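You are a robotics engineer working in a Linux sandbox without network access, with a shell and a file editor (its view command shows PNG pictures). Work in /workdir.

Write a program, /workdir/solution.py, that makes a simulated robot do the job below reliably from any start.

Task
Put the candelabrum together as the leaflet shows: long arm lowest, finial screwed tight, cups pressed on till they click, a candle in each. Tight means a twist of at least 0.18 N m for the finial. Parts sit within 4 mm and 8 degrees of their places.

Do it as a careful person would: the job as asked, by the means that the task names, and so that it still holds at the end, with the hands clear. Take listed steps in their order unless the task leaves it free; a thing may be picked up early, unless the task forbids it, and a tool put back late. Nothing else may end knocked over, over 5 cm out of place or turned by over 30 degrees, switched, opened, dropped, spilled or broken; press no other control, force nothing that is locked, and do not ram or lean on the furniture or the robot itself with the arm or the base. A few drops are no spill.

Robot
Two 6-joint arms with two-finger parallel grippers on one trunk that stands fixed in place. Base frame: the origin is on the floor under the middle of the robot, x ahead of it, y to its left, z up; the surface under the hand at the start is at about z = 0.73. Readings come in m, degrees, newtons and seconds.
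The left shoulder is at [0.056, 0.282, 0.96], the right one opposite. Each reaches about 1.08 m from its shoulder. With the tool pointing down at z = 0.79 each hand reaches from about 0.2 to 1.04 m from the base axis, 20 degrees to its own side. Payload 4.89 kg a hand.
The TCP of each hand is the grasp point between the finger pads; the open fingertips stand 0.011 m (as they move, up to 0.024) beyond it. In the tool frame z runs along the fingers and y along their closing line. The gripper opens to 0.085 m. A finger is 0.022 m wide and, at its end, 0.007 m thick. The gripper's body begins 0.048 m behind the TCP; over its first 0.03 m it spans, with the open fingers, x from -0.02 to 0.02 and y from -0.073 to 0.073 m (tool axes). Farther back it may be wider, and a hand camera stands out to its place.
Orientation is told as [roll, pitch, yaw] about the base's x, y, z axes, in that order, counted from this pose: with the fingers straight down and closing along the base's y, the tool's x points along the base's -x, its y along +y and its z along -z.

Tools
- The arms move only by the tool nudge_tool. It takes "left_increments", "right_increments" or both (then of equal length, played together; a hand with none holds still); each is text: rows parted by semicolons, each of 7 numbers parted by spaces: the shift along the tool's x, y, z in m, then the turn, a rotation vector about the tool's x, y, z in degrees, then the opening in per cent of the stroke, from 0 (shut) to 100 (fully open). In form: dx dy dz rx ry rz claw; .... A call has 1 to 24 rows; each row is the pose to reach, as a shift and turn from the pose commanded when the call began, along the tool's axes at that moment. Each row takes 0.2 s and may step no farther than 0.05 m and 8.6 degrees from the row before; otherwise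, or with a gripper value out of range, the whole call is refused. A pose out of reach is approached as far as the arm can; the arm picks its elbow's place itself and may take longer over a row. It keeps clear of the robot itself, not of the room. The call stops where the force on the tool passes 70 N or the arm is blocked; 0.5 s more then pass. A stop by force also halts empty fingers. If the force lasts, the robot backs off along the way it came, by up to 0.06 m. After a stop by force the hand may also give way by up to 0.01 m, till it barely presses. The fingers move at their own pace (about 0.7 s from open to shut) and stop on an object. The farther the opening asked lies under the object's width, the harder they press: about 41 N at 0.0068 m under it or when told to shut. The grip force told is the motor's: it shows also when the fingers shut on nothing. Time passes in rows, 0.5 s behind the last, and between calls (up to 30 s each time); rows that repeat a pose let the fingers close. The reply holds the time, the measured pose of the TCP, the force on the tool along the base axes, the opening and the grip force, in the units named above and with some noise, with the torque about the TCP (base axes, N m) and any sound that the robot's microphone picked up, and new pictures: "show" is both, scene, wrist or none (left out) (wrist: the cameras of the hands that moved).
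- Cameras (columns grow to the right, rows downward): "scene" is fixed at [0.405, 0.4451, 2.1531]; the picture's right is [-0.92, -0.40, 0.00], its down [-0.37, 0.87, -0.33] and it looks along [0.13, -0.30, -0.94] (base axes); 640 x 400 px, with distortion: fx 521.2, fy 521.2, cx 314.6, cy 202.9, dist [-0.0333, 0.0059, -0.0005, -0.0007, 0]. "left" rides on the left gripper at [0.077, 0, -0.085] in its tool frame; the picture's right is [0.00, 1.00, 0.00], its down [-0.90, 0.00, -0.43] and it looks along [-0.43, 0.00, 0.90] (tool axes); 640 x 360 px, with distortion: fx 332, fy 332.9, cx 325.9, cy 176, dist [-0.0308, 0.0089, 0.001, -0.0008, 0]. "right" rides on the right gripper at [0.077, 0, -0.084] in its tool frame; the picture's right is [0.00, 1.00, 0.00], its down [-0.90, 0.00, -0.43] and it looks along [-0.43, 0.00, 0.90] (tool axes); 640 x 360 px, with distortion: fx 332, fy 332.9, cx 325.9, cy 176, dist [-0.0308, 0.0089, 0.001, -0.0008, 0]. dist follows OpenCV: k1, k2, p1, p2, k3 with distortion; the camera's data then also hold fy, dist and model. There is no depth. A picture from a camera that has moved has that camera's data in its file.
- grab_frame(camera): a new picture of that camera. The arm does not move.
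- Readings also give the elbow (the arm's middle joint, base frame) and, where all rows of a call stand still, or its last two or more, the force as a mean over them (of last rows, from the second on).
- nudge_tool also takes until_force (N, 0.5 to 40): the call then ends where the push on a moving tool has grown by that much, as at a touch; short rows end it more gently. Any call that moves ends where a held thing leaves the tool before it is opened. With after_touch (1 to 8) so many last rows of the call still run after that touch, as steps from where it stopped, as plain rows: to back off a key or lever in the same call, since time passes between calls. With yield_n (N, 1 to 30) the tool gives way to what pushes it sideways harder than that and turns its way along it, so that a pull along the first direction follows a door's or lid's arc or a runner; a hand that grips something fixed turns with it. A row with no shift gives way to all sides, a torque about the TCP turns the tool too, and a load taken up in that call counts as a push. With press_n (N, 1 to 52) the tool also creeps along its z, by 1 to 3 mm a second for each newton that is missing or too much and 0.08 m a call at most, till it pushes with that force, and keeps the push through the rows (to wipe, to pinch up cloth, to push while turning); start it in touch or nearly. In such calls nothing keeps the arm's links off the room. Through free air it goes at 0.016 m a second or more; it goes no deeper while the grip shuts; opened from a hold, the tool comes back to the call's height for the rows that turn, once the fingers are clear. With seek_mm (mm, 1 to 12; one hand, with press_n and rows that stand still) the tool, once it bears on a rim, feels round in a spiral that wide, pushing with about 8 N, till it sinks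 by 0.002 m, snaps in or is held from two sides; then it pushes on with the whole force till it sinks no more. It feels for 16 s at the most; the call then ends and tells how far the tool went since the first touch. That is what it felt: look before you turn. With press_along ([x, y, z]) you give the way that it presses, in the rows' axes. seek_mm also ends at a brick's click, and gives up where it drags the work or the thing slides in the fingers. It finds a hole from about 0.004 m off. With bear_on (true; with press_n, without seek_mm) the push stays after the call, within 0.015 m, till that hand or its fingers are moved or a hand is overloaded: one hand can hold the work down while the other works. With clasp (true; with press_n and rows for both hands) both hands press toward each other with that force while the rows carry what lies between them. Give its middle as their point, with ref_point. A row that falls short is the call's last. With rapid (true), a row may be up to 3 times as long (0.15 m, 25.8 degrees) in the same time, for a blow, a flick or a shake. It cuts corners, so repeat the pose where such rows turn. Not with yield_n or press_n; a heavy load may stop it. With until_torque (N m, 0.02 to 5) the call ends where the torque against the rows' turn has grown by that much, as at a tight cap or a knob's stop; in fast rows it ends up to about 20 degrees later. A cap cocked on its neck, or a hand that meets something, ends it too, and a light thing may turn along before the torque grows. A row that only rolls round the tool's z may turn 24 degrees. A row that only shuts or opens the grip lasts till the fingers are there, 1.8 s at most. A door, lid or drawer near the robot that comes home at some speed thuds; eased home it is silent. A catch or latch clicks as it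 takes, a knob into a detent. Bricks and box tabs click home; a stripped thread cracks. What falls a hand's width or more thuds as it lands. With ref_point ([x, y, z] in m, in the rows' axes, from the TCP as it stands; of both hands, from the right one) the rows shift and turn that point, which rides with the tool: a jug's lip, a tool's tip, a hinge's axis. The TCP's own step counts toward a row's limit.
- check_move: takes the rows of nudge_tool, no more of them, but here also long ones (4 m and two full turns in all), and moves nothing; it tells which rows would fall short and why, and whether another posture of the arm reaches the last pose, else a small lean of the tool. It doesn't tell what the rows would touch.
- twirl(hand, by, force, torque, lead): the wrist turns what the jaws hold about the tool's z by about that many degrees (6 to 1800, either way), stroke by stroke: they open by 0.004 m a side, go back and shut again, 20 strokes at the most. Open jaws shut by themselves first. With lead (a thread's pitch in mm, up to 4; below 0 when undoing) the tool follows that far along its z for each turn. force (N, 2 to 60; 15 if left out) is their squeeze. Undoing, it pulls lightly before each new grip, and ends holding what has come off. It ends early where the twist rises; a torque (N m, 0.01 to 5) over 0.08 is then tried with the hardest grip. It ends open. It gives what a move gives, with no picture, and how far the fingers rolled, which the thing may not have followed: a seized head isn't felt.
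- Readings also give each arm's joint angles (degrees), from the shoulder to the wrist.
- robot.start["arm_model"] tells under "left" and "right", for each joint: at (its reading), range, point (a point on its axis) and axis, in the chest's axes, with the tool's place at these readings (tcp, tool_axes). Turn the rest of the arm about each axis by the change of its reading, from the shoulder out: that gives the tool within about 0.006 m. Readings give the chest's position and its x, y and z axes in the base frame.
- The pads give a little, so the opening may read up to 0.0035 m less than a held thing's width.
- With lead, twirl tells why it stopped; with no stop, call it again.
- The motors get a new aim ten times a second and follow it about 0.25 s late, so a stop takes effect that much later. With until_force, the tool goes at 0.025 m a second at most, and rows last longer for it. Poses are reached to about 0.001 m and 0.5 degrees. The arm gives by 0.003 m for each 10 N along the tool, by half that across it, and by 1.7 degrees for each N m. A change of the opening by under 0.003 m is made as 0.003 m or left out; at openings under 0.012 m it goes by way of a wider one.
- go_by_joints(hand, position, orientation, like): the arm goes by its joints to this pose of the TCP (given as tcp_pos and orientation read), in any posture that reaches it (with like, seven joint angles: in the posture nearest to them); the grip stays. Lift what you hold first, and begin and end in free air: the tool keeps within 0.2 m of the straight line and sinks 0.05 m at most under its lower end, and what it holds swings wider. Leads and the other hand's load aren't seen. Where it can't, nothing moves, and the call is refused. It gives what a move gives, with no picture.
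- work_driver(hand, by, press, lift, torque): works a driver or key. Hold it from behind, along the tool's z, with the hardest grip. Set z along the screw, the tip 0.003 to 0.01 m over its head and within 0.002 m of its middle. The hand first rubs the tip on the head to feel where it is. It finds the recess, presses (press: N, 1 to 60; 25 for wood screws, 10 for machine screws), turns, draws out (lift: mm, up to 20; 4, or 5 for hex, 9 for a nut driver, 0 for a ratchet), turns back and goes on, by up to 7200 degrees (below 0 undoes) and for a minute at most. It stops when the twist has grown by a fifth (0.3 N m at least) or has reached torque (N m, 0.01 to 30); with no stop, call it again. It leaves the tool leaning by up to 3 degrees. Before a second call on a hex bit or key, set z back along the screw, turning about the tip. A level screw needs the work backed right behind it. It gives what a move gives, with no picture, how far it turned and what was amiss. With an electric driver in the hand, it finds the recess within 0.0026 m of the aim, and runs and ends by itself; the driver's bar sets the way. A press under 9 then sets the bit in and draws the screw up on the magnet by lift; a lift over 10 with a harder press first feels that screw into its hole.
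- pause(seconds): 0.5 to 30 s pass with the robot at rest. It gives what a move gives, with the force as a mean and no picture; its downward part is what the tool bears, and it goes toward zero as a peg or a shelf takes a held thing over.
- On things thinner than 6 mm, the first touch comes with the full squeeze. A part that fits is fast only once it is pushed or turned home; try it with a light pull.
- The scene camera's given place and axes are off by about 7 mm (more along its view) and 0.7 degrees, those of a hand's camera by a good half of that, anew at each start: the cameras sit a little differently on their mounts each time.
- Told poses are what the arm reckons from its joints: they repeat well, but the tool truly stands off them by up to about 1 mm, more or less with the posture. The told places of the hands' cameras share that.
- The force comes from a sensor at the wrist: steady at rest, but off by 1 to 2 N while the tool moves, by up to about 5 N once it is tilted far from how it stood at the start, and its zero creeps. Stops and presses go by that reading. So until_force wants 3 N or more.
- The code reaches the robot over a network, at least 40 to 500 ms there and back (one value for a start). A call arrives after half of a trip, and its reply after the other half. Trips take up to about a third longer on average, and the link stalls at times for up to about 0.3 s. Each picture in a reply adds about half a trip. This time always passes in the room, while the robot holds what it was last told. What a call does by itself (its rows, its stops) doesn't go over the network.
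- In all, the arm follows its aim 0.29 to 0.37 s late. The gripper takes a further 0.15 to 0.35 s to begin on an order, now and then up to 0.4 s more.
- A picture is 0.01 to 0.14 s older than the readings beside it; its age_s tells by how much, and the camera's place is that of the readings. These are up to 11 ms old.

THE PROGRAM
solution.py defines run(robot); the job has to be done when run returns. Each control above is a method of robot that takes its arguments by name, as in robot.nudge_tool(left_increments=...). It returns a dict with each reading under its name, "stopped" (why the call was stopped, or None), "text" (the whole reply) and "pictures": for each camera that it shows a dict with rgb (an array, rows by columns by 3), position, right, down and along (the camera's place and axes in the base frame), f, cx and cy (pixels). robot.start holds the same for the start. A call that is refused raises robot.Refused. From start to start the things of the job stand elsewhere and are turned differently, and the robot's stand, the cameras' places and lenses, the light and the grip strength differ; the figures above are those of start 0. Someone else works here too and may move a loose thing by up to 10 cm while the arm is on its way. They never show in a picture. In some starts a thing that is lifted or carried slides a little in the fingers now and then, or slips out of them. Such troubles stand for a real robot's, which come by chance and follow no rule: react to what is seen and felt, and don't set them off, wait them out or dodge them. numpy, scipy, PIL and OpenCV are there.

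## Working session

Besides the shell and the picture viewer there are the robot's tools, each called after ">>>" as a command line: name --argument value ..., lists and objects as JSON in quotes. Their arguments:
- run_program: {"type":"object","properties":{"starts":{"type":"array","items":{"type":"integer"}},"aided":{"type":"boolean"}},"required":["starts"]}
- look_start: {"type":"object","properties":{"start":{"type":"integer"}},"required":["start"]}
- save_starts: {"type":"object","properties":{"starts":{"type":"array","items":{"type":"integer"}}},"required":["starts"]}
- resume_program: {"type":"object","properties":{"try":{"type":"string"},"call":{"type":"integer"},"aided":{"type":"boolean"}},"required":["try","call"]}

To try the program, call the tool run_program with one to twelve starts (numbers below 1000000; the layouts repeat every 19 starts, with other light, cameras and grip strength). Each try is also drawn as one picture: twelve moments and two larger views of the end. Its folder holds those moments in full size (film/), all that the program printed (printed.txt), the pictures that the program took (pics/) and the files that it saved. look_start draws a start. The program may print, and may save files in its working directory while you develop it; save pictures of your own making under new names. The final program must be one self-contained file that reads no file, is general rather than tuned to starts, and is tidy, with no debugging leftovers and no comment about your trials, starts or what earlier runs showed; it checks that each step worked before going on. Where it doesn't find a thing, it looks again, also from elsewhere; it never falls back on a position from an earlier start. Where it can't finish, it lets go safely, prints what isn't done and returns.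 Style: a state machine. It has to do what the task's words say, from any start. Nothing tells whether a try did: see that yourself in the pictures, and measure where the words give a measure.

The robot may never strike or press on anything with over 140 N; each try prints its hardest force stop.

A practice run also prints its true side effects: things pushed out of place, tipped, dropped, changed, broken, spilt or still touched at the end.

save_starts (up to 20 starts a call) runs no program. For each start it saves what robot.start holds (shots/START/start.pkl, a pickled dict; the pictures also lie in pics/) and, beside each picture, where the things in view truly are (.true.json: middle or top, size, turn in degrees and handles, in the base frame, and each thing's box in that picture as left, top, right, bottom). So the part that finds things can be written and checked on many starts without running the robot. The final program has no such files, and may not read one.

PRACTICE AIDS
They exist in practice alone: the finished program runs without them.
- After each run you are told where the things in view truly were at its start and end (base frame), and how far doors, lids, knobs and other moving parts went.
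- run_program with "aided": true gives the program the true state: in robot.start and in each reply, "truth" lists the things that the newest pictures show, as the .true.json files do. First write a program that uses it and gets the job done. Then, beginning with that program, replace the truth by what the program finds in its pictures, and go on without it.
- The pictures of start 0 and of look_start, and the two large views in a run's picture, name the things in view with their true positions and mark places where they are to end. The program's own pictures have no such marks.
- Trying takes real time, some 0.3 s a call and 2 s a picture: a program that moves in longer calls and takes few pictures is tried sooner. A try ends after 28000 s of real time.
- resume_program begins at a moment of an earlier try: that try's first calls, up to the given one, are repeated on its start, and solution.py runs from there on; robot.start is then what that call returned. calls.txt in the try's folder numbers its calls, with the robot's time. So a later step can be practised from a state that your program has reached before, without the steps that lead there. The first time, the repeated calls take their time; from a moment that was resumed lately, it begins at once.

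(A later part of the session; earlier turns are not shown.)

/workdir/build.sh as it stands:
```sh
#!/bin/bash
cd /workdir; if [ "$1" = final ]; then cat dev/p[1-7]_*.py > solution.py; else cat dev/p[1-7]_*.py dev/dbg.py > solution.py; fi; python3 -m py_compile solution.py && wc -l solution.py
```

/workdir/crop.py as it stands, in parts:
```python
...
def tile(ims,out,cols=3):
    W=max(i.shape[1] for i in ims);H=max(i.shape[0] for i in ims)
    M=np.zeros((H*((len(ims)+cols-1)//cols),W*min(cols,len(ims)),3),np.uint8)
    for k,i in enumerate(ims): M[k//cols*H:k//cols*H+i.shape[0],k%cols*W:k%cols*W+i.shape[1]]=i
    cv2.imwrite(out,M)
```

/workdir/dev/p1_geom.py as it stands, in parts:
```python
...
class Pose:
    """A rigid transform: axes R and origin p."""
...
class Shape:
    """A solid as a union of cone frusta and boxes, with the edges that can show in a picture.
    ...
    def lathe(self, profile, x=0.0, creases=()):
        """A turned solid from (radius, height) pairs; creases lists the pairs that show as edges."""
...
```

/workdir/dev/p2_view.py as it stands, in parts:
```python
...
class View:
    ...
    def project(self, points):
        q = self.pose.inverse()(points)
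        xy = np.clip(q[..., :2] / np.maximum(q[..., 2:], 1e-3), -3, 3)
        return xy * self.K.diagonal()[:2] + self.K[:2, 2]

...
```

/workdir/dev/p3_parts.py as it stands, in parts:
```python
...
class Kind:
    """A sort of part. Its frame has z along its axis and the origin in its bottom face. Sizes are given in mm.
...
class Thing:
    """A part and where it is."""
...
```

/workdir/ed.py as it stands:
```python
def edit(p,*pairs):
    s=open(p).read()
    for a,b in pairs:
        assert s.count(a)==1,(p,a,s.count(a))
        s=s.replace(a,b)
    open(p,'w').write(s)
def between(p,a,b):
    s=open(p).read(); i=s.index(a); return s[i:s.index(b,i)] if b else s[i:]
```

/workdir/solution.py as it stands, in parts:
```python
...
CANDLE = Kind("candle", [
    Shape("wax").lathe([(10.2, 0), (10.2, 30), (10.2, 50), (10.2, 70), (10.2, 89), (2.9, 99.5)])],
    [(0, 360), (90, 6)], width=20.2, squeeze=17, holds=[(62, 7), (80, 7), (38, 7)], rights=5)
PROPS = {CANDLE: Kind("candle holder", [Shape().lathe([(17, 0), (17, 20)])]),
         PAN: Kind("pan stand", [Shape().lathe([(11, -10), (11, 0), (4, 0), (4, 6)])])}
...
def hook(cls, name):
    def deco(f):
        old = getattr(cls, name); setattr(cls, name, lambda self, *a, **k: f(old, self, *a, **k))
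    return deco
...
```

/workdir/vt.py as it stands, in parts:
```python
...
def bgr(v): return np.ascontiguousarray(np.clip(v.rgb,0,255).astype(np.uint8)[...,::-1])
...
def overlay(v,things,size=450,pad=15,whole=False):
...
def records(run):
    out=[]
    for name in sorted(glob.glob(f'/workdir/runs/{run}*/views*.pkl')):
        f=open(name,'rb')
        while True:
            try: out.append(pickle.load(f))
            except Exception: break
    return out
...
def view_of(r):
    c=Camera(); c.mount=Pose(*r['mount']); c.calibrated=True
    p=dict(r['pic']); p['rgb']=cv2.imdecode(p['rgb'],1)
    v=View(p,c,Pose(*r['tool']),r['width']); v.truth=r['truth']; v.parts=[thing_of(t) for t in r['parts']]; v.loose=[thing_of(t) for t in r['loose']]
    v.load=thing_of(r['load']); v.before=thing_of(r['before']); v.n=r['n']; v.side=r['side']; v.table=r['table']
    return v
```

View /workdir/runs/025_start310/film.png

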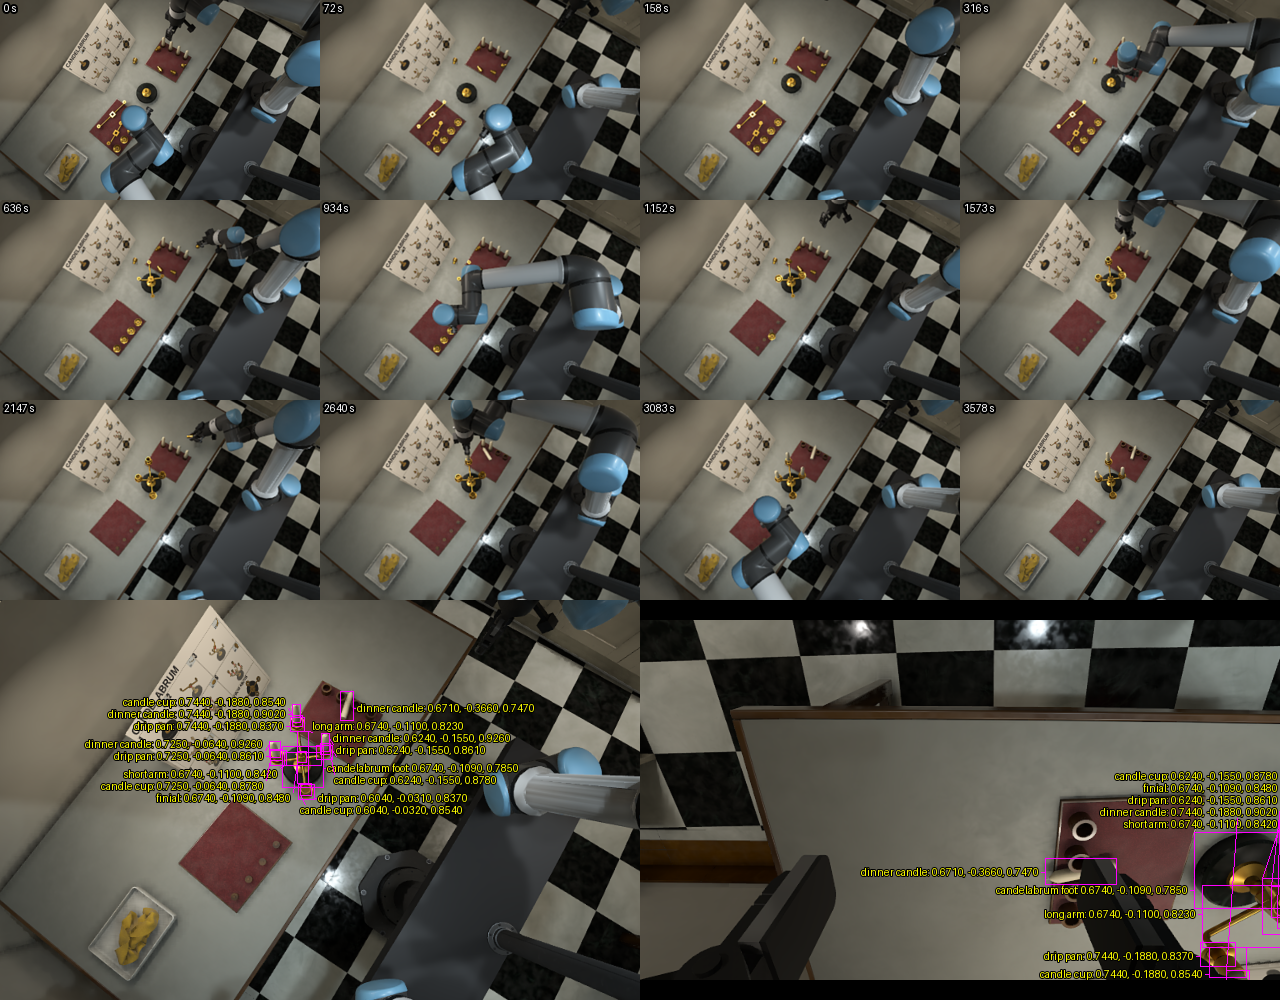

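```bash
cd /workdir && cat dev/p3_parts.py; cat vt.py
```

```text
# ---------------------------------------------------------------- the gripper and the parts

CAMERA_IN_TOOL = Pose(np.column_stack([EY, unit([-0.903, 0, -0.429]), unit([-0.429, 0, 0.903])]),
                      [0.078, 0, -0.085])
FULL_OPENING = 0.085


def fingertip(opening):
    """How far the fingertips stand beyond the TCP."""
    return math.sqrt(0.057 ** 2 - (opening / 2 - 0.0052) ** 2) - 0.0327


def fingertip_edge(opening, lean):
    """The middle between the fingertips' lowest points when the tool leans so, in the tool's frame."""
    return np.array([-0.0105 * np.sign(lean), 0, fingertip(opening)])


@functools.lru_cache(maxsize=None)
def gripper_shape(opening_mm):
    """The gripper with its camera and the wrist, in the tool's frame."""
    half, tip = opening_mm / 2, fingertip(opening_mm * MM) / MM
    shape = Shape("black", spacing=12)
    finger = [(11, half, half + 7, tip - 38, tip),
              (9, half + 6, half + 14, tip - 38, tip - 5),
              (15, half, half + 18, tip - 48, tip - 34),
              (15, half, half + 36, tip - 58, tip - 41),
              (20, 0.4 * half + 5, half / 2 + 55, -56, tip - 56),
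              (20, 0, 73, -82, -48)]
    for side, (x, y0, y1, z0, z1) in itertools.product((-1, 1), finger):
        shape.box((-x, side * y0, z0), (x, side * y1, z1))
    shape.box((-16, -44, -104), (16, 44, -82)).box((-58, -17, -120), (-31, 17, -83))
    shape.box((62, -17, -117), (100, 17, -83)).box((36, -7, -130), (70, 7, -103))
    return shape.lathe([(65, -300), (65, -195), (40, -175), (40, -103)]).done()


def pad_shape(opening_mm):
    """The finger pads, with only those edges that stand against the room."""
    half, tip = opening_mm / 2 + 0.15, fingertip(opening_mm * MM) / MM - 0.15
    shape = Shape("black")
    for side in (-1, 1):
        shape.box((-11.1, side * half, tip - 37), (11.1, side * (half + 6.6), tip))
    shape.edges = []
    for y in (-half, half):
        shape.line((-7, y, tip), (7, y, tip)).line((-11.1, y, tip - 4), (-11.1, y, tip - 30))
    return shape.done()


class Kind:
    """A sort of part. Its frame has z along its axis and the origin in its bottom face. Sizes are given in mm.

    rests: the ways it may lie, each a tilt about its y axis and the step of the headings to try.
    floor: how high over the table it is likely to lie.
    width, squeeze: its width between the fingers, and the opening that is asked for to hold it.
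    holds: the grips, best first, each a height on its axis and how far the fingertips reach past that point.
    rights: the tilt from which it comes to stand upright when it is let go."""

    def __init__(self, name, pieces, rests=(), floor=4, width=0, squeeze=0, holds=(), rights=10):
        self.name, self.pieces, self.rests, self.rights = name, [p.done() for p in pieces], rests, rights
        self.floor, self.width, self.squeeze = floor * MM, width * MM, squeeze * MM
        self.holds = np.array(holds) * MM
        self.flanges = []
        self.hull = np.vstack([piece.hull for piece in self.pieces])
        low, high = self.hull.min(0), self.hull.max(0)
        self.middle, self.radius = (low + high) / 2, norm(high - low) / 2

    @property
    def round(self):
        return not self.flanges

    @property
    def can_lie(self):
        return any(tilt == 90 for tilt, _ in self.rests)

    def distance(self, points):
        return np.min([piece.distance(points) for piece in self.pieces], axis=0)

    def resting(self, tilt, yaw, point):
        """Such a part, tilted toward this heading, with its middle over the point and its bottom level with it."""
        thing = Thing(self, Pose(turn(EZ, yaw) @ turn(EY, tilt)))
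        return Thing(self, thing.pose.shifted(point - flat(thing.middle) - EZ * thing.bottom))

    def cloud(self):
        """Points all over the part."""
        low, high = self.hull.min(0), self.hull.max(0)
        grid = lattice(*(np.linspace(a, b, round((b - a) / (5 * MM)) + 1) for a, b in zip(low, high)))
        return np.vstack([grid[self.distance(grid) < 0.5 * MM], self.hull[::4]])


class Thing:
    """A part and where it is."""

    def __init__(self, kind, pose, score=0.0):
        self.kind, self.pose, self.score = kind, pose, score

    @property
    def middle(self):
        return self.pose(self.kind.middle)

    @property
    def cloud(self):
        return self.pose(self.kind.cloud)

    @property
    def bottom(self):
        return float(self.pose(self.kind.hull)[:, 2].min())

    @property
    def tilt(self):
        return angle_between(self.pose.z, EZ)

    @property
    def upright(self):
        return self.tilt < 25

    def held_by(self, tool):
        """The part in the frame of a tool that shuts on it: the pads bring it to their middle and square."""
        pose = tool.inverse() @ self.pose
        if self.kind.round:
            squared = shortest_turn(pose.z, pose.z * [1, 0, 1])
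        else:
            squared = shortest_turn(pose.y, pose.y * [0, 1, 0])
        along = pose.z @ (EZ * fingertip(self.kind.width) - pose.p)
        contact = pose.p + along * pose.z
        return Thing(self.kind, pose.turned(squared, contact).shifted(-EY * contact[1]))


def arm_kind(name, span, height):
    """A cross arm: a hub with a square hole and two rods that bend up to a flange and a peg."""
    shape = Shape().box((-15.7, -15.7, 0), (15.7, 15.7, 14)).square(6.9, 6.9, 14)
    for side in (-1, 1):
        bend = [(side * (span - 11.3 * (1 - math.sin(t))), 0, 7 + 11.3 * (1 - math.cos(t)))
                for t in np.radians([0, 30, 60, 90])]
        shape.tube([(side * 15.7, 0, 7), *bend, (side * span, 0, height - 22)], 4.4)
        shape.lathe([(6.3, height - 22), (11, height - 16), (11, height - 12), (3.9, height - 12),
                     (3.9, height - 1), (2.9, height)], side * span, creases=(2, 5))
    kind = Kind(name, [shape], [(0, 3), (12, 3)], width=32, holds=[(7, 5), (7, 2), (7, -1), (7, -3)])
    kind.flanges = [np.array([side * span, 0, height - 12]) * MM for side in (-1, 1)]
    return kind


FOOT = Kind("foot", [
    Shape("black").lathe([(65.3, 0), (65.8, 22), (59, 25.4)], creases=(1, 2)),
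    Shape().lathe([(29.6, 25), (28.1, 30), (11, 37), (9, 43), (13.4, 50), (13.4, 53), (9, 60), (17.1, 66),
                   (17.1, 70.2)], creases=(1, 8))
    .box((-5.75, -5.75, 70), (5.75, 5.75, 97.5)).lathe([(3.9, 97.5), (3.9, 109), (3.1, 110)], creases=(2,))])
SHANK = Shape().box((-5.75, -5.75, 70), (5.75, 5.75, 97.5)).done()
LONG_ARM = arm_kind("long arm", 105, 46)
SHORT_ARM = arm_kind("short arm", 68, 56)
FINIAL = Kind("finial", [
    Shape().lathe([(10.7, 0), (14.1, 4.5), (14.1, 15.6), (5.3, 23), (7.5, 29.5), (2.2, 41)])],
    [(0, 360), (90, 15), (113, 15)], width=28, holds=[(15, 11), (15, 7), (16, 4.5)], rights=20)
PAN = Kind("drip pan", [
    Shape(detail=1.3).lathe([(14, 0), (22.7, 3), (22.7, 7)], creases=(0, 2)).ring((0, 0, 0), 4.6)
    .ring((0, 0, 2.1), 13.2, Shape.SUNK).ring((0, 0, 2.1), 4.6, Shape.SUNK)],
    [(0, 360), (180, 360)], floor=12, width=45, squeeze=30, holds=[(5, 11), (5, 7)], rights=98)
CUP = Kind("cup", [
    Shape().lathe([(9.4, 0), (9.4, 12), (14.4, 16), (14.4, 36)], creases=(0, 3))
    .ring((0, 0, 36), 12).ring((0, 0, 0), 4.6)],
    [(0, 360), (90, 15), (72, 15), (180, 360)], width=28.6, holds=[(28, 12), (28, 7), (28, 4.5), (20, 7)])
CANDLE = Kind("candle", [
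    Shape("wax").lathe([(10.2, 0), (10.2, 30), (10.2, 50), (10.2, 70), (10.2, 89), (2.9, 99.5)])],
    [(0, 360), (90, 6)], width=20.2, squeeze=17, holds=[(62, 7), (80, 7), (38, 7)], rights=5)
PROPS = {CANDLE: Kind("candle holder", [Shape().lathe([(17, 0), (17, 20)])]),
         PAN: Kind("pan stand", [Shape().lathe([(11, -10), (11, 0), (4, 0), (4, 6)])])}
BOARD_HEIGHT = 0.008
LEAFLET_WIDTH, LEAFLET_HEIGHT = 0.42, 0.275
# offline helpers
import pickle,glob,os,sys,json,time
for f in sorted(glob.glob('/workdir/dev/p[1-7]_*.py')): exec(compile(open(f).read(),f,'exec'))
from crop import tile
np.set_printoptions(precision=3,suppress=True,linewidth=200)
STARTS=[int(f.split('start')[1].split('/')[0]) for f in sorted(glob.glob('/workdir/runs/01[45]_*/data.pkl'))]
def load(start):
    data,truth=pickle.load(open(glob.glob(f'/workdir/runs/01[45]_start{start}/data.pkl')[0],'rb'))
    cams={s:Camera() for s in('left','right')}; V=[]
    for tag,side,p,R,pos,w in data:
        v=View(p,cams[side],Pose(R,pos),w); v.tag=tag; v.side=side; V.append(v)
    return V,cams,truth
def rpy(r,p,y): return Rotation.from_euler('xyz',[r,p,y],degrees=True).as_matrix()@POINTING_DOWN
def snap(run,tag,hand,cam=None):
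    p,truth,last=pickle.load(open(glob.glob(f'/workdir/runs/{run:03d}_*/snap_{tag}.pkl')[0],'rb'))
    v=View(p,cam or Camera(),Pose(rpy(*last[hand+'_orientation']),last[hand+'_tcp_pos']),min(.085,last[hand+'_grip_width'])); v.side=hand; v.truth=truth
    return v
def bgr(v): return np.ascontiguousarray(np.clip(v.rgb,0,255).astype(np.uint8)[...,::-1])
def grey(m): return cv2.cvtColor((np.clip(m,0,1)*255).astype(np.uint8),cv2.COLOR_GRAY2BGR)
def overlay(v,things,size=450,pad=15,whole=False):
    cs=[Contour(s,t.pose,v,[(o,u.pose) for u in things for o in u.kind.pieces if o is not s]) for t in things for s in t.kind.pieces]
    P=np.vstack([c.pixels for c in cs]+[np.zeros((0,2))])
    if len(P)==0: whole=True
    if whole: lo,hi=np.zeros(2,int),np.array(v.size)
    else: lo=np.maximum(P.min(0)-pad,0).astype(int); hi=np.minimum(P.max(0)+pad,v.size).astype(int)
    scale=size/max(hi-lo)
    im=cv2.resize(bgr(v)[lo[1]:hi[1],lo[0]:hi[0]],None,fx=scale,fy=scale,interpolation=cv2.INTER_CUBIC)
    for c in cs:
        for p,o in zip(c.pixels,c.outline):
            q=((p-lo+0.5)*scale-0.5)*16
            cv2.circle(im,(int(q[0]),int(q[1])),14,(0,255,0) if o else (255,255,0),-1,cv2.LINE_AA,4)
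    return im
NAMES={'candelabrum foot':'foot','candle cup':'cup','dinner candle':'candle'}
def loadcal(s):
    res=pickle.load(open('/workdir/mounts.pkl','rb')); V,cams,truth=load(s)
    for side in cams:
        R,p,fp=res[s,side]; cams[side].mount=Pose(R,p); cams[side].calibrated=True
    for v in V: v.mask_fingers()
    f=[t for t in truth if t['name']=='candelabrum foot'][0]
    return V,cams,truth,Thing(FOOT,Pose(turn(EZ,f['yaw']),(res[s,'left'][2]+res[s,'right'][2])/2))
def versus(t,truth):
    c=[u for u in truth if NAMES.get(u['name'],u['name'])==t.kind.name]
    u=min(c,key=lambda u:norm(t.middle-u['centre'])); e=(t.middle-u['centre'])*1000
    if norm(e)>15: return None,'FALSE at %s tilt %.0f'%(t.middle,t.tilt)
    if 'arm' in t.kind.name: dy=wrap(heading(t.pose.x)-u['yaw'],180)
    else: dy=wrap(heading(t.pose.z)+90-u['yaw']) if u['tilt']>20 else 0
    return u,'err %s yaw %.0f tilt %.0f/%d'%(e.round(1),dy,t.tilt,u['tilt'])
LOOSE_KINDS=(LONG_ARM, SHORT_ARM, PAN, CUP, FINIAL, CANDLE); STOCK=Candelabrum().missing
KINDS={k.name:k for k in (FOOT,*LOOSE_KINDS)}
def records(run):
    out=[]
    for name in sorted(glob.glob(f'/workdir/runs/{run}*/views*.pkl')):
        f=open(name,'rb')
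        while True:
            try: out.append(pickle.load(f))
            except Exception: break
    return out
def thing_of(r): return r and Thing(KINDS[r[0]],Pose(r[1],r[2]))
def view_of(r):
    c=Camera(); c.mount=Pose(*r['mount']); c.calibrated=True
    p=dict(r['pic']); p['rgb']=cv2.imdecode(p['rgb'],1)
    v=View(p,c,Pose(*r['tool']),r['width']); v.truth=r['truth']; v.parts=[thing_of(t) for t in r['parts']]; v.loose=[thing_of(t) for t in r['loose']]
    v.load=thing_of(r['load']); v.before=thing_of(r['before']); v.n=r['n']; v.side=r['side']; v.table=r['table']
    return v
```

```bash
cd /workdir && cat crop.py | head -30; cat > t18.py <<'EOF'
from vt import *
R=records('025_start310')
ims=[]
for n in (31,121,148,157,179,203):
    v=view_of(R[n]); print(n,R[n]['state'],R[n]['width'])
    if v.load: ims.append(overlay(v,[v.load],size=500,pad=40))
    else:
        u=[u for u in v.truth if u['name']=='dinner candle' and u['tilt']>50][0]
        c=v.project(np.array([u['centre']]))[0].astype(int); im=bgr(v)[max(c[1]-70,0):c[1]+70,max(c[0]-90,0):c[0]+90]
        ims.append(cv2.resize(im,None,fx=2.7,fy=2.7,interpolation=cv2.INTER_CUBIC))
cv2.imwrite('v/t18.png',tile(ims,3))
EOF
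OMP_NUM_THREADS=1 python3 t18.py; grep -l "slipped" runs/02[0-4]*/printed.txt | while read f; do echo $f $(grep -c slipped $f); done
```

```text
import sys,cv2,numpy as np
def crops(items,out,cols=3):
    # items: (file,cx,cy,w,h,scale)
    ims=[]
    for f,cx,cy,w,h,s in items:
        im=cv2.imread(f) if isinstance(f,str) else f
        im=cv2.getRectSubPix(im,(w,h),(int(cx)+(w%2-1)*.5,int(cy)+(h%2-1)*.5))
        ims.append(cv2.resize(im,None,fx=s,fy=s,interpolation=cv2.INTER_CUBIC))
    tile(ims,out,cols)
def tile(ims,out,cols=3):
    W=max(i.shape[1] for i in ims);H=max(i.shape[0] for i in ims)
    M=np.zeros((H*((len(ims)+cols-1)//cols),W*min(cols,len(ims)),3),np.uint8)
    for k,i in enumerate(ims): M[k//cols*H:k//cols*H+i.shape[0],k%cols*W:k%cols*W+i.shape[1]]=i
    cv2.imwrite(out,M)
31 GRASP 0.0289
121 GRASP 0.0204
148 GRASP 0.0204
157 SURVEY 0.085
179 SURVEY 0.085
203 SURVEY 0.085
runs/021_start213/printed.txt 2
runs/021_start229/printed.txt 1
runs/023_start229/printed.txt 2
runs/024_start310/printed.txt 1
runs/024_start315/printed.txt 1
runs/024_start320/printed.txt 1Traceback (most recent call last):
  File "/workdir/t18.py", line 11, in <module>
    cv2.imwrite('v/t18.png',tile(ims,3))
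                            ~~~~^^^^^^^
  File "/workdir/crop.py", line 14, in tile
    cv2.imwrite(out,M)
    ~~~~~~~~~~~^^^^^^^
cv2.error: OpenCV(4.12.0) :-1: error: (-5:Bad argument) in function 'imwrite'
> Overload resolution failed:
>  - Expected 'filename' to be a str or path-like object
>  - Expected 'filename' to be a str or path-like object
```

```bash
cd /workdir && sed -i "s#cv2.imwrite('v/t18.png',tile(ims,3))#tile(ims,'v/t18.png',3)#" t18.py && OMP_NUM_THREADS=1 python3 t18.py >/dev/null
```

```text
(no output)
```

View /workdir/v/t18.png

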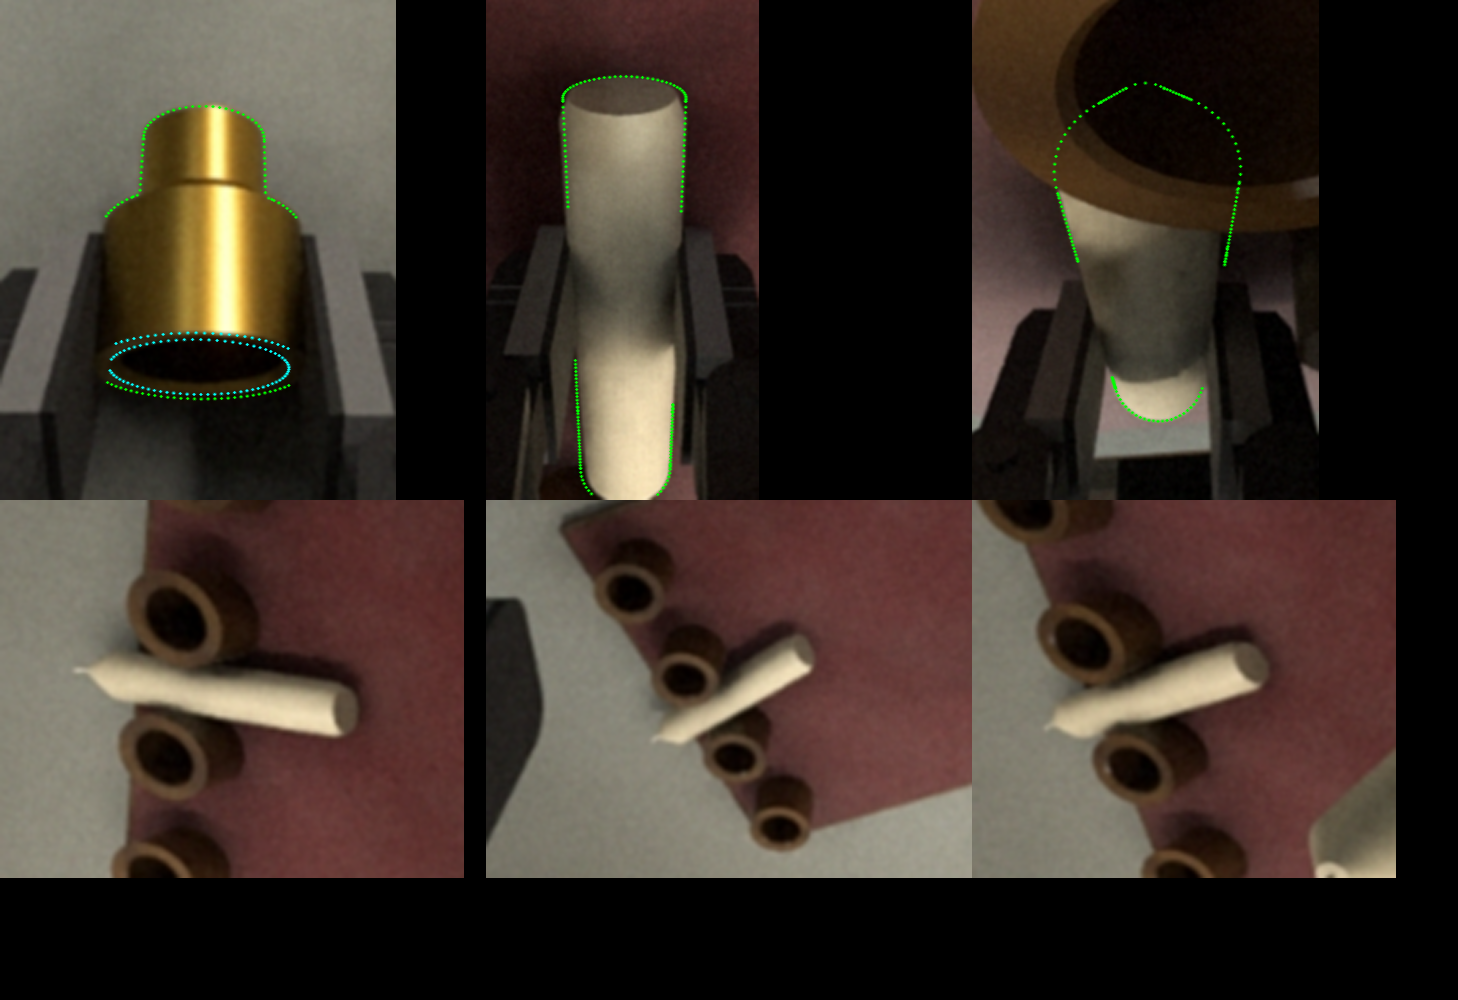

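```bash
cd /workdir && cat > t18.py <<'EOF'
from vt import *
R=records('025_start310')
ims=[]
for H in (20,28):
  K=Kind("h",[Shape().lathe([(17,0),(17,H)],creases=(0,1))])
  for n in (157,179,203):
    v=view_of(R[n])
    ims.append(overlay(v,[Thing(K,Pose(p=[x,y,0.7384])) for x,y in ((.5883,-.3802),(.6451,-.3778),(.7022,-.3753),(.7592,-.3728))],size=480,pad=20))
tile(ims,'v/t18.png',3)
EOF
OMP_NUM_THREADS=1 python3 t18.py
```

```text
(no output)
```

View /workdir/v/t18.png

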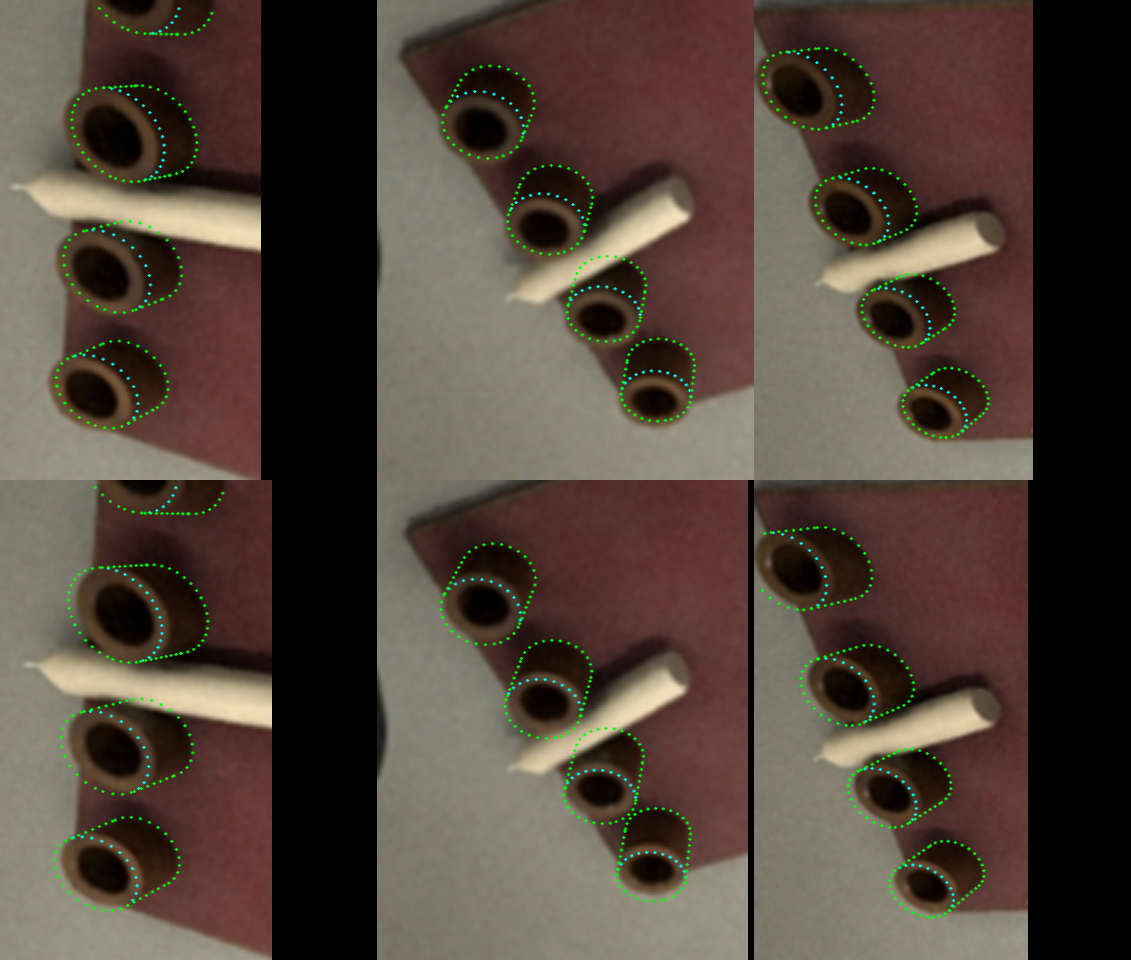

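```bash
cd /workdir && python3 - <<'EOF'
from ed import *
edit('dev/p3_parts.py',("holds=[(62, 7), (80, 7), (38, 7)]","holds=[(62, 7), (80, 7), (38, 7), (14, 7)]"),("[(17, 0), (17, 20)]","[(17, 0), (17, 25)]"))
EOF
wc -l runs/025_start310/calls.txt; sed -n '1p;1978,1979p' runs/025_start310/calls.txt; cat t16.py; cat t17.py | head -40
```

```text
2230 runs/025_start310/calls.txt
1 1.3 s nudge_tool
1978 3137.0 s grab_frame
1979 3148.7 s nudge_tool
# Monte Carlo: can a dropped part be gripped at all?
from t14 import *
rng=np.random.default_rng(int(sys.argv[1])); res=collections.defaultdict(list)
for s in map(int,sys.argv[2:]):
  for kind,tilts,upto in ((PAN,(180,0),3),(CUP,(90,180),4),(CANDLE,(90,),5)):
    room=world(s); hands=[Hand(FL,x) for x in('left','right')]; C=room.candelabrum
    for st in C.stages[:upto]:
        for seat in st: C.mount(seat); room.loose.remove(next(t for t in room.loose if t.kind is seat.kind))
    for seat in C.stages[upto][:2]: C.mount(seat); room.loose.remove(next(t for t in room.loose if t.kind is seat.kind))
    src=next(t for t in room.loose if t.kind is kind); room.loose.remove(src); seat=C.stages[upto][2]
    for tilt in tilts:
      n=0
      while n<6:
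        f=rng.uniform(); p=flat(src.middle*(1-f)+seat.pose.p*f)+np.r_[rng.normal(0,.04,2),0]
        t=kind.resting(tilt,rng.uniform(0,360),p); fl=room.floor(t.cloud)
        if np.ptp(fl)>1e-3: continue
        t.pose=t.pose.raised(fl[0])
        if cdist(t.cloud,room.obstacles()).min()<3*MM or norm(flat(p-C.foot.part.pose.p))<.07: continue
        n+=1; P=Planner(room,hands); g=[P.transfer(t)]
        c=min([x.cost for x in g if x],default=99); res[kind.name,tilt].append((c,norm(flat(p-C.foot.part.pose.p))))
for k,v in res.items():
    v=np.array(v); print(k,len(v),'none',(v[:,0]==99).sum(),'at',np.round(v[v[:,0]==99,1],2),'median cost %.1f'%np.median(v[:,0]))
from t14 import *
rng=np.random.default_rng(int(sys.argv[1])); res=collections.defaultdict(list)
def feasible(P,hands,t,heights,skews,along,slack=SLACK,rolls=(0,)):
    k=t.kind; z=t.pose.z
    for h,skew,side,lean,roll in itertools.product(heights,skews,(1,-1),(*LEANS,48,58),rolls):
        y=turn(EZ,skew)@unit(cross(EZ,z))*side; R=np.column_stack([cross(y,-EZ),y,-EZ])@turn(EX,roll)@turn(EY,lean)
        w=k.width if abs(skew)<60 else .036
        c=t.pose([0,0,h*MM]); tool=Pose(R,c-EZ*(.004 if k is CUP else .007)-R@fingertip_edge(w,lean))
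        for hand in hands:
            if not(hand.reaches(tool) and hand.reaches(tool.raised(HOVER))): continue
            if P.headroom(hand,tool,w+slack)<-.003*(roll!=0): continue
            d=-tool.z if along else EZ
            if all(P.gap(hand,tool.shifted(d*s*HOVER),w+slack)>1.3*MM for s in(0,.35,.7,1)): return True
    return False
for s in map(int,sys.argv[2:]):
  for kind,tilts,upto in ((CUP,(90,),4),(CANDLE,(90,),5)):
    room=world(s); hands=[Hand(FL,x) for x in('left','right')]; C=room.candelabrum
    for st in C.stages[:upto]:
        for seat in st: C.mount(seat); room.loose.remove(next(t for t in room.loose if t.kind is seat.kind))
    for seat in C.stages[upto][:2]: C.mount(seat); room.loose.remove(next(t for t in room.loose if t.kind is seat.kind))
    src=next(t for t in room.loose if t.kind is kind); room.loose.remove(src); seat=C.stages[upto][2]
    for tilt in tilts:
      n=0
      while n<10:
        f=rng.uniform(); p=flat(src.middle*(1-f)+seat.pose.p*f)+np.r_[rng.normal(0,.04,2),0]
        t=kind.resting(tilt,rng.uniform(0,360),p); fl=room.floor(t.cloud)
        if np.ptp(fl)>1e-3: continue
        t.pose=t.pose.raised(fl[0])
        if cdist(t.cloud,room.obstacles()).min()<3*MM or norm(flat(p-C.foot.part.pose.p))<.07: continue
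        n+=1; P=Planner(room,hands); H=[28] if kind is CUP else [62]; H2=[28] if kind is CUP else [62,82,38,15]
        b=feasible(P,hands,t,H,(0,),False)
        res[kind.name].append([b]+[b or feasible(P,hands,t,*a) for a in ((H,(0,),False,.008),(H2,(0,),False),(H2,(0,20,-20),False),(H2,(0,),True),(H2,(0,20,-20),True),(H2,(0,20,-20,90) if kind is CUP else (0,35,-35),False),(H2,(0,),False,SLACK,(20,-20)))])
for k,v in res.items(): print(k,len(v),'fail: base,slack8,holds,skew20,along,skew+along,skew+end,roll',(~np.array(v)).sum(0))
```

```bash
cd /workdir && cat > dev/e17.py <<'EOF'

@hook(Job, '__init__')
def _(old, self, robot):
    old(self, robot)
    self.room.props = [Thing(PROPS[CANDLE], Pose(p=[x, y, 0.7384])) for x, y in ((.5883,-.3802),(.6451,-.3778),(.7022,-.3753),(.7592,-.3728))]
EOF
./build.sh; python3 mkresume.py 025_start310 903 >> solution.py; cat dev/e17.py >> solution.py; python3 -m py_compile solution.py
```

```text
2129 solution.py
```

>>> resume_program --try "025_start310" --call 1978 --aided true

```text
start 310: the program ran to its end; ended at 4007 s after 513 calls; force stops 0; side effects: none; picture: runs/026_start310/film.png
truly, at the start (base frame, m): candelabrum foot middle [0.66, -0.038, 0.785], turned 132.0 degrees; long arm middle [0.757, 0.193, 0.761], turned 79.0 degrees; short arm middle [0.671, 0.272, 0.766], turned -86.0 degrees; drip pan middle [0.611, 0.341, 0.751], turned -94.0 degrees; dinner candle middle [0.588, -0.38, 0.788], turned -88.0 degrees; drip pan middle [0.607, 0.275, 0.751], turned -94.0 degrees; dinner candle middle [0.645, -0.378, 0.788], turned -88.0 degrees; drip pan middle [0.603, 0.209, 0.751], turned -94.0 degrees; dinner candle middle [0.702, -0.375, 0.788], turned -88.0 degrees;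 drip pan middle [0.598, 0.143, 0.751], turned -94.0 degrees; dinner candle middle [0.759, -0.373, 0.788], turned -88.0 degrees; finial middle [0.563, -0.328, 0.751], turned -43.0 degrees; candle cup middle [0.597, -0.247, 0.752], turned -85.0 degrees; candle cup middle [0.682, -0.217, 0.752], turned -109.0 degrees; candle cup middle [0.851, -0.172, 0.744], turned 16.0 degrees; candle cup middle [0.772, -0.325, 0.752], turned -16.0 degrees
truly, at the end (base frame, m): candelabrum foot middle [0.668, -0.11, 0.785], turned 131.0 degrees; long arm middle [0.668, -0.111, 0.823], turned -50.0 degrees; short arm middle [0.668, -0.111, 0.842], turned 40.0 degrees; drip pan middle [0.72, -0.067, 0.861], turned -160.0 degrees; dinner candle middle [0.735, -0.191, 0.902], turned -107.0 degrees; drip pan middle [0.6, -0.031, 0.837], turned -38.0 degrees; dinner candle middle [0.778, -0.139, 0.74], turned 112.0 degrees; drip pan middle [0.617, -0.155, 0.861], turned -123.0 degrees; dinner candle middle [0.719, -0.067, 0.926], turned -62.0 degrees; drip pan middle [0.735, -0.19, 0.837], turned -136.0 degrees; dinner candle middle [0.616, -0.155, 0.926], turned -69.0 degrees; finial middle [0.668, -0.11, 0.848], turned 136.0 degrees; candle cup middle [0.72, -0.067, 0.878], turned -127.0 degrees; candle cup middle [0.6, -0.031, 0.854], turned 135.0 degrees; candle cup middle [0.736, -0.191, 0.854], turned -125.0 degrees; candle cup middle [0.616, -0.155, 0.878], turned -134.0 degrees
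A cup is not on its seat.
A candle is not on its seat.
Trouble in the step 'press cups home': the fingers do not meet the cup's rim.
Trouble in the step 'decide on the next step': no candle is in sight.
Trouble in the step 'bring it over its goal': there is no clear way for the right hand.
Trouble in the step 'bring it over its goal': there is no clear way for the right hand.
Trouble in the step 'bring it over its goal': there is no clear way for the right hand.
Trouble in the step 'bring it over its goal': there is no clear way for the right hand.
Not done: 1 x candle not put on.
```

```bash
cd /workdir; grep -vE "press " runs/026_start310/log.txt | cut -c1-170 | head -150
```

```text
SURVEY #0 t=3144 cpu=2
   v14 follow 0.69 moved [0.1 -0.1 0.4] err [0.2 -0.9 0.8] tilt 0/0 yaw -0.0  yaw -0.3 0 yaw 0.0
   v23 follow 0.65 moved [-0.2 -0.1 -0.2] err [-0.0 -1.1 0.6] tilt 0/0 yaw -0.0  yaw -0.2  yaw -0.0
   shows long arm on 0.71 
   shows short arm on 0.71 
   shows finial on 0.78 
   shows drip pan on 0.74 
   shows drip pan on 0.78 
   shows drip pan on 0.75 
   shows drip pan on 0.78 
   shows cup on 0.72 
   shows cup on 0.29 
   shows cup on 0.79 
   shows cup on 0.73 
   shows candle on 0.09 
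   shows candle on 0.65 
   shows candle on 0.75 
   v6 seen cup 0.89 [680.0 -509.3 744.8] tilt 90 err [-63.9 -321.4 -109.4] tilt 89/0 -> err [-64.0 -321.3 -109.2] tilt 90/0
   v5 seen candle 0.86 [653.4 -300.6 788.1] tilt 0 err [0.4 -0.6 0.8] tilt 1/0 -> err [0.4 -0.6 0.1] tilt 0/0
   found [('cup', 0.89, 90), ('candle', 0.86, 0)] table 0.7304 [674.0 -110.1 730.6]
PLAN cup tilt 90 right cost 12.6 [679.7 -533.3 753.6] yaw -91 lean 58   -> ('[580.0 -500.0 730.4]', None)
APPROACH #85 t=3276 cpu=27
   v25 seen cup 0.82 [680.1 -509.6 744.8] tilt 90 err [0.2 -0.2 -1.3] tilt 91/90 -> err [0.1 -0.6 -0.2] tilt 90/90
   v26 load same 0.00 score 0.81 moved [0.1 0.3 0.2] 0.1 deg err [0.5 -0.4 0.8] tilt 90/90
CARRY #107 t=3326 cpu=28
   v27 load same 0.71 score 0.81 moved [0.0 0.0 0.0] 0.0 deg err [0.2 -1.1 0.9] tilt 90/90
SET_DOWN #112 t=3335 cpu=28
   v28 load same 0.80 score 0.81 moved [0.0 0.0 0.0] 0.0 deg err [-0.3 0.7 1.0] tilt 0/0
   touch above goal 8.3 lat [0.3 -0.1] [0.1, -2.1, -1.1]
PLAN cup tilt 0 right cost 1.1 [580.6 -500.0 770.0] yaw -30 lean 0   -> seat [604.0 -31.8 836.7]
APPROACH #120 t=3347 cpu=28
   v30 seen cup 0.71 [581.2 -500.6 748.4] tilt 0 err [0.4 -0.7 0.4] tilt 1/0 -> err [0.2 -0.6 0.4] tilt 0/0
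   v31 load same 0.00 score 0.84 moved [0.1 -0.1 -0.2] 0.0 deg err [0.3 -0.3 0.6] tilt 0/1
CARRY #141 t=3375 cpu=29
   v32 load same 1.00 score 0.84 moved [0.0 0.0 0.0] 0.0 deg err [0.2 -0.6 0.5] tilt 0/1
INSERT #147 t=3386 cpu=30
   v33 load same 0.96 score 0.84 moved [0.0 0.0 0.0] 0.0 deg err [0.2 -0.5 1.0] tilt 0/1
   v33 follow 0.72 moved [0.6 0.4 -0.6] err [0.6 -0.6 0.0] tilt 0/0 yaw -0.1  yaw -0.3  yaw -0.0
   v34 load same 0.93 score 0.84 moved [0.0 0.0 0.0] 0.0 deg err [0.1 -0.2 0.2] tilt 1/0
   v34 follow 0.74 moved [-0.0 0.2 -0.0] err [0.6 -0.5 -0.0] tilt 0/0 yaw -0.1  yaw -0.4 0 yaw 0.1
   touch above goal 12.1 lat [-0.6 -0.6] [0.1, -1.0, -1.4]
   touch above goal 12.5 lat [-0.2 -0.3] [1.4, -0.3, -0.3]
   >> #163 nudge_tool ['the right tool went since the first touch: [-0.0012, 0.0065, -0.0001]']
   v35 follow 0.72 moved [-6.5 1.2 0.2] err [0.0 -0.3 0.2] tilt 0/0 yaw -0.2  yaw -0.4  yaw -0.2
   shows cup on 0.88 err [1.0 -0.1 0.7] tilt 0/0
PRESS #168 t=3429 cpu=32
   v36 follow 0.70 moved [-0.3 -0.7 0.1] err [-0.2 -1.1 0.3] tilt 0/0 yaw -0.2  yaw -0.4  yaw -0.3
   shows cup on 0.72 err [0.7 -0.9 0.8] tilt 0/0
   touch above goal 6.9 lat [-0.5 0.3] [0.3, -0.6, 1.7]
   v37 follow 0.75 moved [0.4 0.9 0.1] err [0.2 -0.1 0.4] tilt 0/0 yaw -0.1  yaw -0.2  yaw -0.2
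   shows cup on 0.53 err [0.6 0.9 0.5] tilt 0/0
   touch above goal 14.3 lat [-1.2 -0.3] [-3.1, -2.5, 2.3]
!! TROUBLE #194 v38 PRESS the fingers do not meet the cup's rim
RECOVER #194 t=3475 cpu=34
SURVEY #200 t=3486 cpu=34
   v53 follow 0.67 moved [0.2 -0.2 0.4] err [-0.0 -1.0 0.8] tilt 0/0 yaw 0.4 0 yaw 0.3 0 yaw 0.3
   v61 follow 0.69 moved [-0.0 -0.1 -0.4] err [-0.1 -1.1 0.5] tilt 0/0 yaw 0.3 0 yaw 0.1 0 yaw 0.2
   shows long arm on 0.70 
   shows short arm on 0.69 
   shows finial on 0.74 
   shows drip pan on 0.73 
   shows drip pan on 0.76 
   shows drip pan on 0.74 
   shows drip pan on 0.80 
   shows cup on 0.59 
   shows cup on 0.80 
   shows cup on 0.75 
   shows cup on 0.72 
   shows candle EMPTY 0.24 
   shows candle EMPTY 0.06 
   shows candle on 0.69 
   shows candle on 0.72 
   v40 seen candle 0.87 [653.3 -300.6 788.1] tilt 0 err [0.3 -0.5 1.0] tilt 0/0 -> err [0.3 -0.6 0.1] tilt 0/0
   found [('candle', 0.87, 0)] table 0.7304 [667.9 -111.1 730.5]
PRESS #287 t=3625 cpu=55
   v62 follow 0.72 moved [0.2 -0.4 -0.3] err [0.1 -1.5 0.2] tilt 0/0 yaw 0.3 0 yaw 0.1 0 yaw 0.3
   shows cup on 0.72 err [0.6 -1.2 0.7] tilt 0/0
   touch above goal 7.1 lat [-0.7 -0.3] [0.5, -0.6, 1.3]
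   v63 follow 0.75 moved [-0.2 1.0 0.1] err [-0.0 -0.5 0.2] tilt 0/0 yaw 0.2 0 yaw 0.0 0 yaw 0.2
   shows cup on 0.54 err [0.5 0.2 0.3] tilt 0/0
   >> #307 nudge_tool ['heard: thud']
   touch above goal 6.7 lat [-0.0 0.3] [1.1, -1.3, -0.1]
   >> #331 nudge_tool ['heard: snap']
PLAN candle tilt 0 right cost 1.2 [653.3 -300.6 817.5] yaw 0 lean 0   -> seat [735.5 -190.8 852.3]
APPROACH #347 t=3731 cpu=57
   v65 seen candle 0.81 [653.2 -300.3 788.1] tilt 0 err [0.1 -0.2 -0.1] tilt 1/0 -> err [0.2 -0.3 0.1] tilt 0/0
   v66 load same 0.00 score 0.69 moved [-0.2 -0.1 -0.3] 0.1 deg err [0.4 -0.2 0.4] tilt 0/0
CARRY #367 t=3757 cpu=57
   v67 load same 0.99 score 0.69 moved [0.0 0.0 0.0] 0.0 deg err [1.2 -0.5 0.0] tilt 0/0
INSERT #371 t=3762 cpu=58
   v68 load same 0.87 score 0.69 moved [0.0 0.0 0.0] 0.0 deg err [0.7 -0.0 0.4] tilt 0/0
   v68 follow 0.73 moved [0.1 -0.3 0.1] err [0.1 -0.8 0.4] tilt 0/0 yaw -0.6 0 yaw 0.3 0 yaw 0.4
   v69 load same 0.97 score 0.69 moved [0.0 0.0 0.0] 0.0 deg err [0.4 -0.5 0.0] tilt 0/0
   v69 follow 0.74 moved [-0.0 0.1 -0.1] err [0.1 -0.7 0.2] tilt 0/0 yaw -0.6 0 yaw 0.3 0 yaw 0.4
   touch above goal 5.5 lat [-0.0 -0.4] [1.2, -0.3, 0.3]
   v70 follow 0.70 moved [-0.1 0.1 0.0] err [0.0 -0.6 0.3] tilt 0/0 yaw -0.5 0 yaw 0.3 0 yaw 0.4
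   shows candle on 0.58 err [0.9 0.3 0.1] tilt 0/0
!! TROUBLE #391 v71 CHOOSE no candle is in sight
RECOVER #391 t=3789 cpu=60
SURVEY #394 t=3795 cpu=60
   v76 follow 0.63 moved [0.4 -0.3 0.2] err [-0.1 -1.2 0.6] tilt 0/0 yaw -0.6 0 yaw 0.2 0 yaw 0.3
   v92 follow 0.64 moved [-0.1 0.1 0.0] err [-0.2 -1.1 0.7] tilt 0/0 yaw -0.6 0 yaw 0.2 0 yaw 0.4
   shows long arm on 0.67 
   shows short arm on 0.66 
   shows finial on 0.69 
   shows drip pan on 0.62 
   shows drip pan on 0.76 
   shows drip pan on 0.66 
   shows drip pan on 0.78 
   shows cup on 0.57 
   shows cup on 0.80 
   shows cup on 0.61 
   shows cup on 0.67 
   shows candle on 0.54 
   shows candle EMPTY 0.06 
   shows candle on 0.57 
   shows candle on 0.71 
   v78 seen candle 0.63 [777.5 -139.3 740.6] tilt 90 err [-1.2 -0.4 1.4] tilt 91/91 -> err [-0.5 -0.3 0.6] tilt 90/91
   found [('candle', 0.63, 90)] table 0.7304 [667.8 -111.1 730.7]
PLAN candle tilt 90 right cost 39.4 [813.3 -123.1 757.3] yaw 24 lean 12   -> ('[840.0 -180.0 730.4]', 90)
APPROACH #474 t=3918 cpu=181
   v94 seen candle 0.81 [778.2 -138.6 740.6] tilt 90 err [0.8 0.5 -1.8] tilt 92/91 -> err [0.2 0.4 0.6] tilt 90/91
   v95 load same 0.00 score 0.74 moved [-0.0 -0.0 0.3] 0.4 deg err [0.1 0.5 0.3] tilt 90/91
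CARRY #499 t=3984 cpu=182
   v96 load same 0.79 score 0.74 moved [0.0 0.0 0.0] 0.0 deg err [-0.1 0.3 -0.2] tilt 90/90
!! TROUBLE #501 v97 CARRY there is no clear way for the right hand
RECOVER #501 t=3985 cpu=182
CARRY #501 t=3985 cpu=182
   v97 load same 0.84 score 0.74 moved [0.0 0.0 0.0] 0.0 deg err [-0.1 0.3 -0.2] tilt 90/90
!! TROUBLE #503 v98 CARRY there is no clear way for the right hand
RECOVER #503 t=3987 cpu=182
CARRY #503 t=3987 cpu=182
   v98 load same 0.84 score 0.74 moved [0.0 0.0 0.0] 0.0 deg err [-0.1 0.3 -0.2] tilt 90/90
!! TROUBLE #505 v99 CARRY there is no clear way for the right hand
RECOVER #505 t=3989 cpu=183
CARRY #505 t=3989 cpu=183
   v99 load same 0.87 score 0.74 moved [0.0 0.0 0.0] 0.0 deg err [-0.1 0.3 -0.2] tilt 90/90
!! TROUBLE #507 v100 CARRY there is no clear way for the right hand
FINISH #507 t=3991 cpu=183
   NO touch above goal -0.3 lat [0.1 0.0] [1.5, -0.9, -1.0]
```

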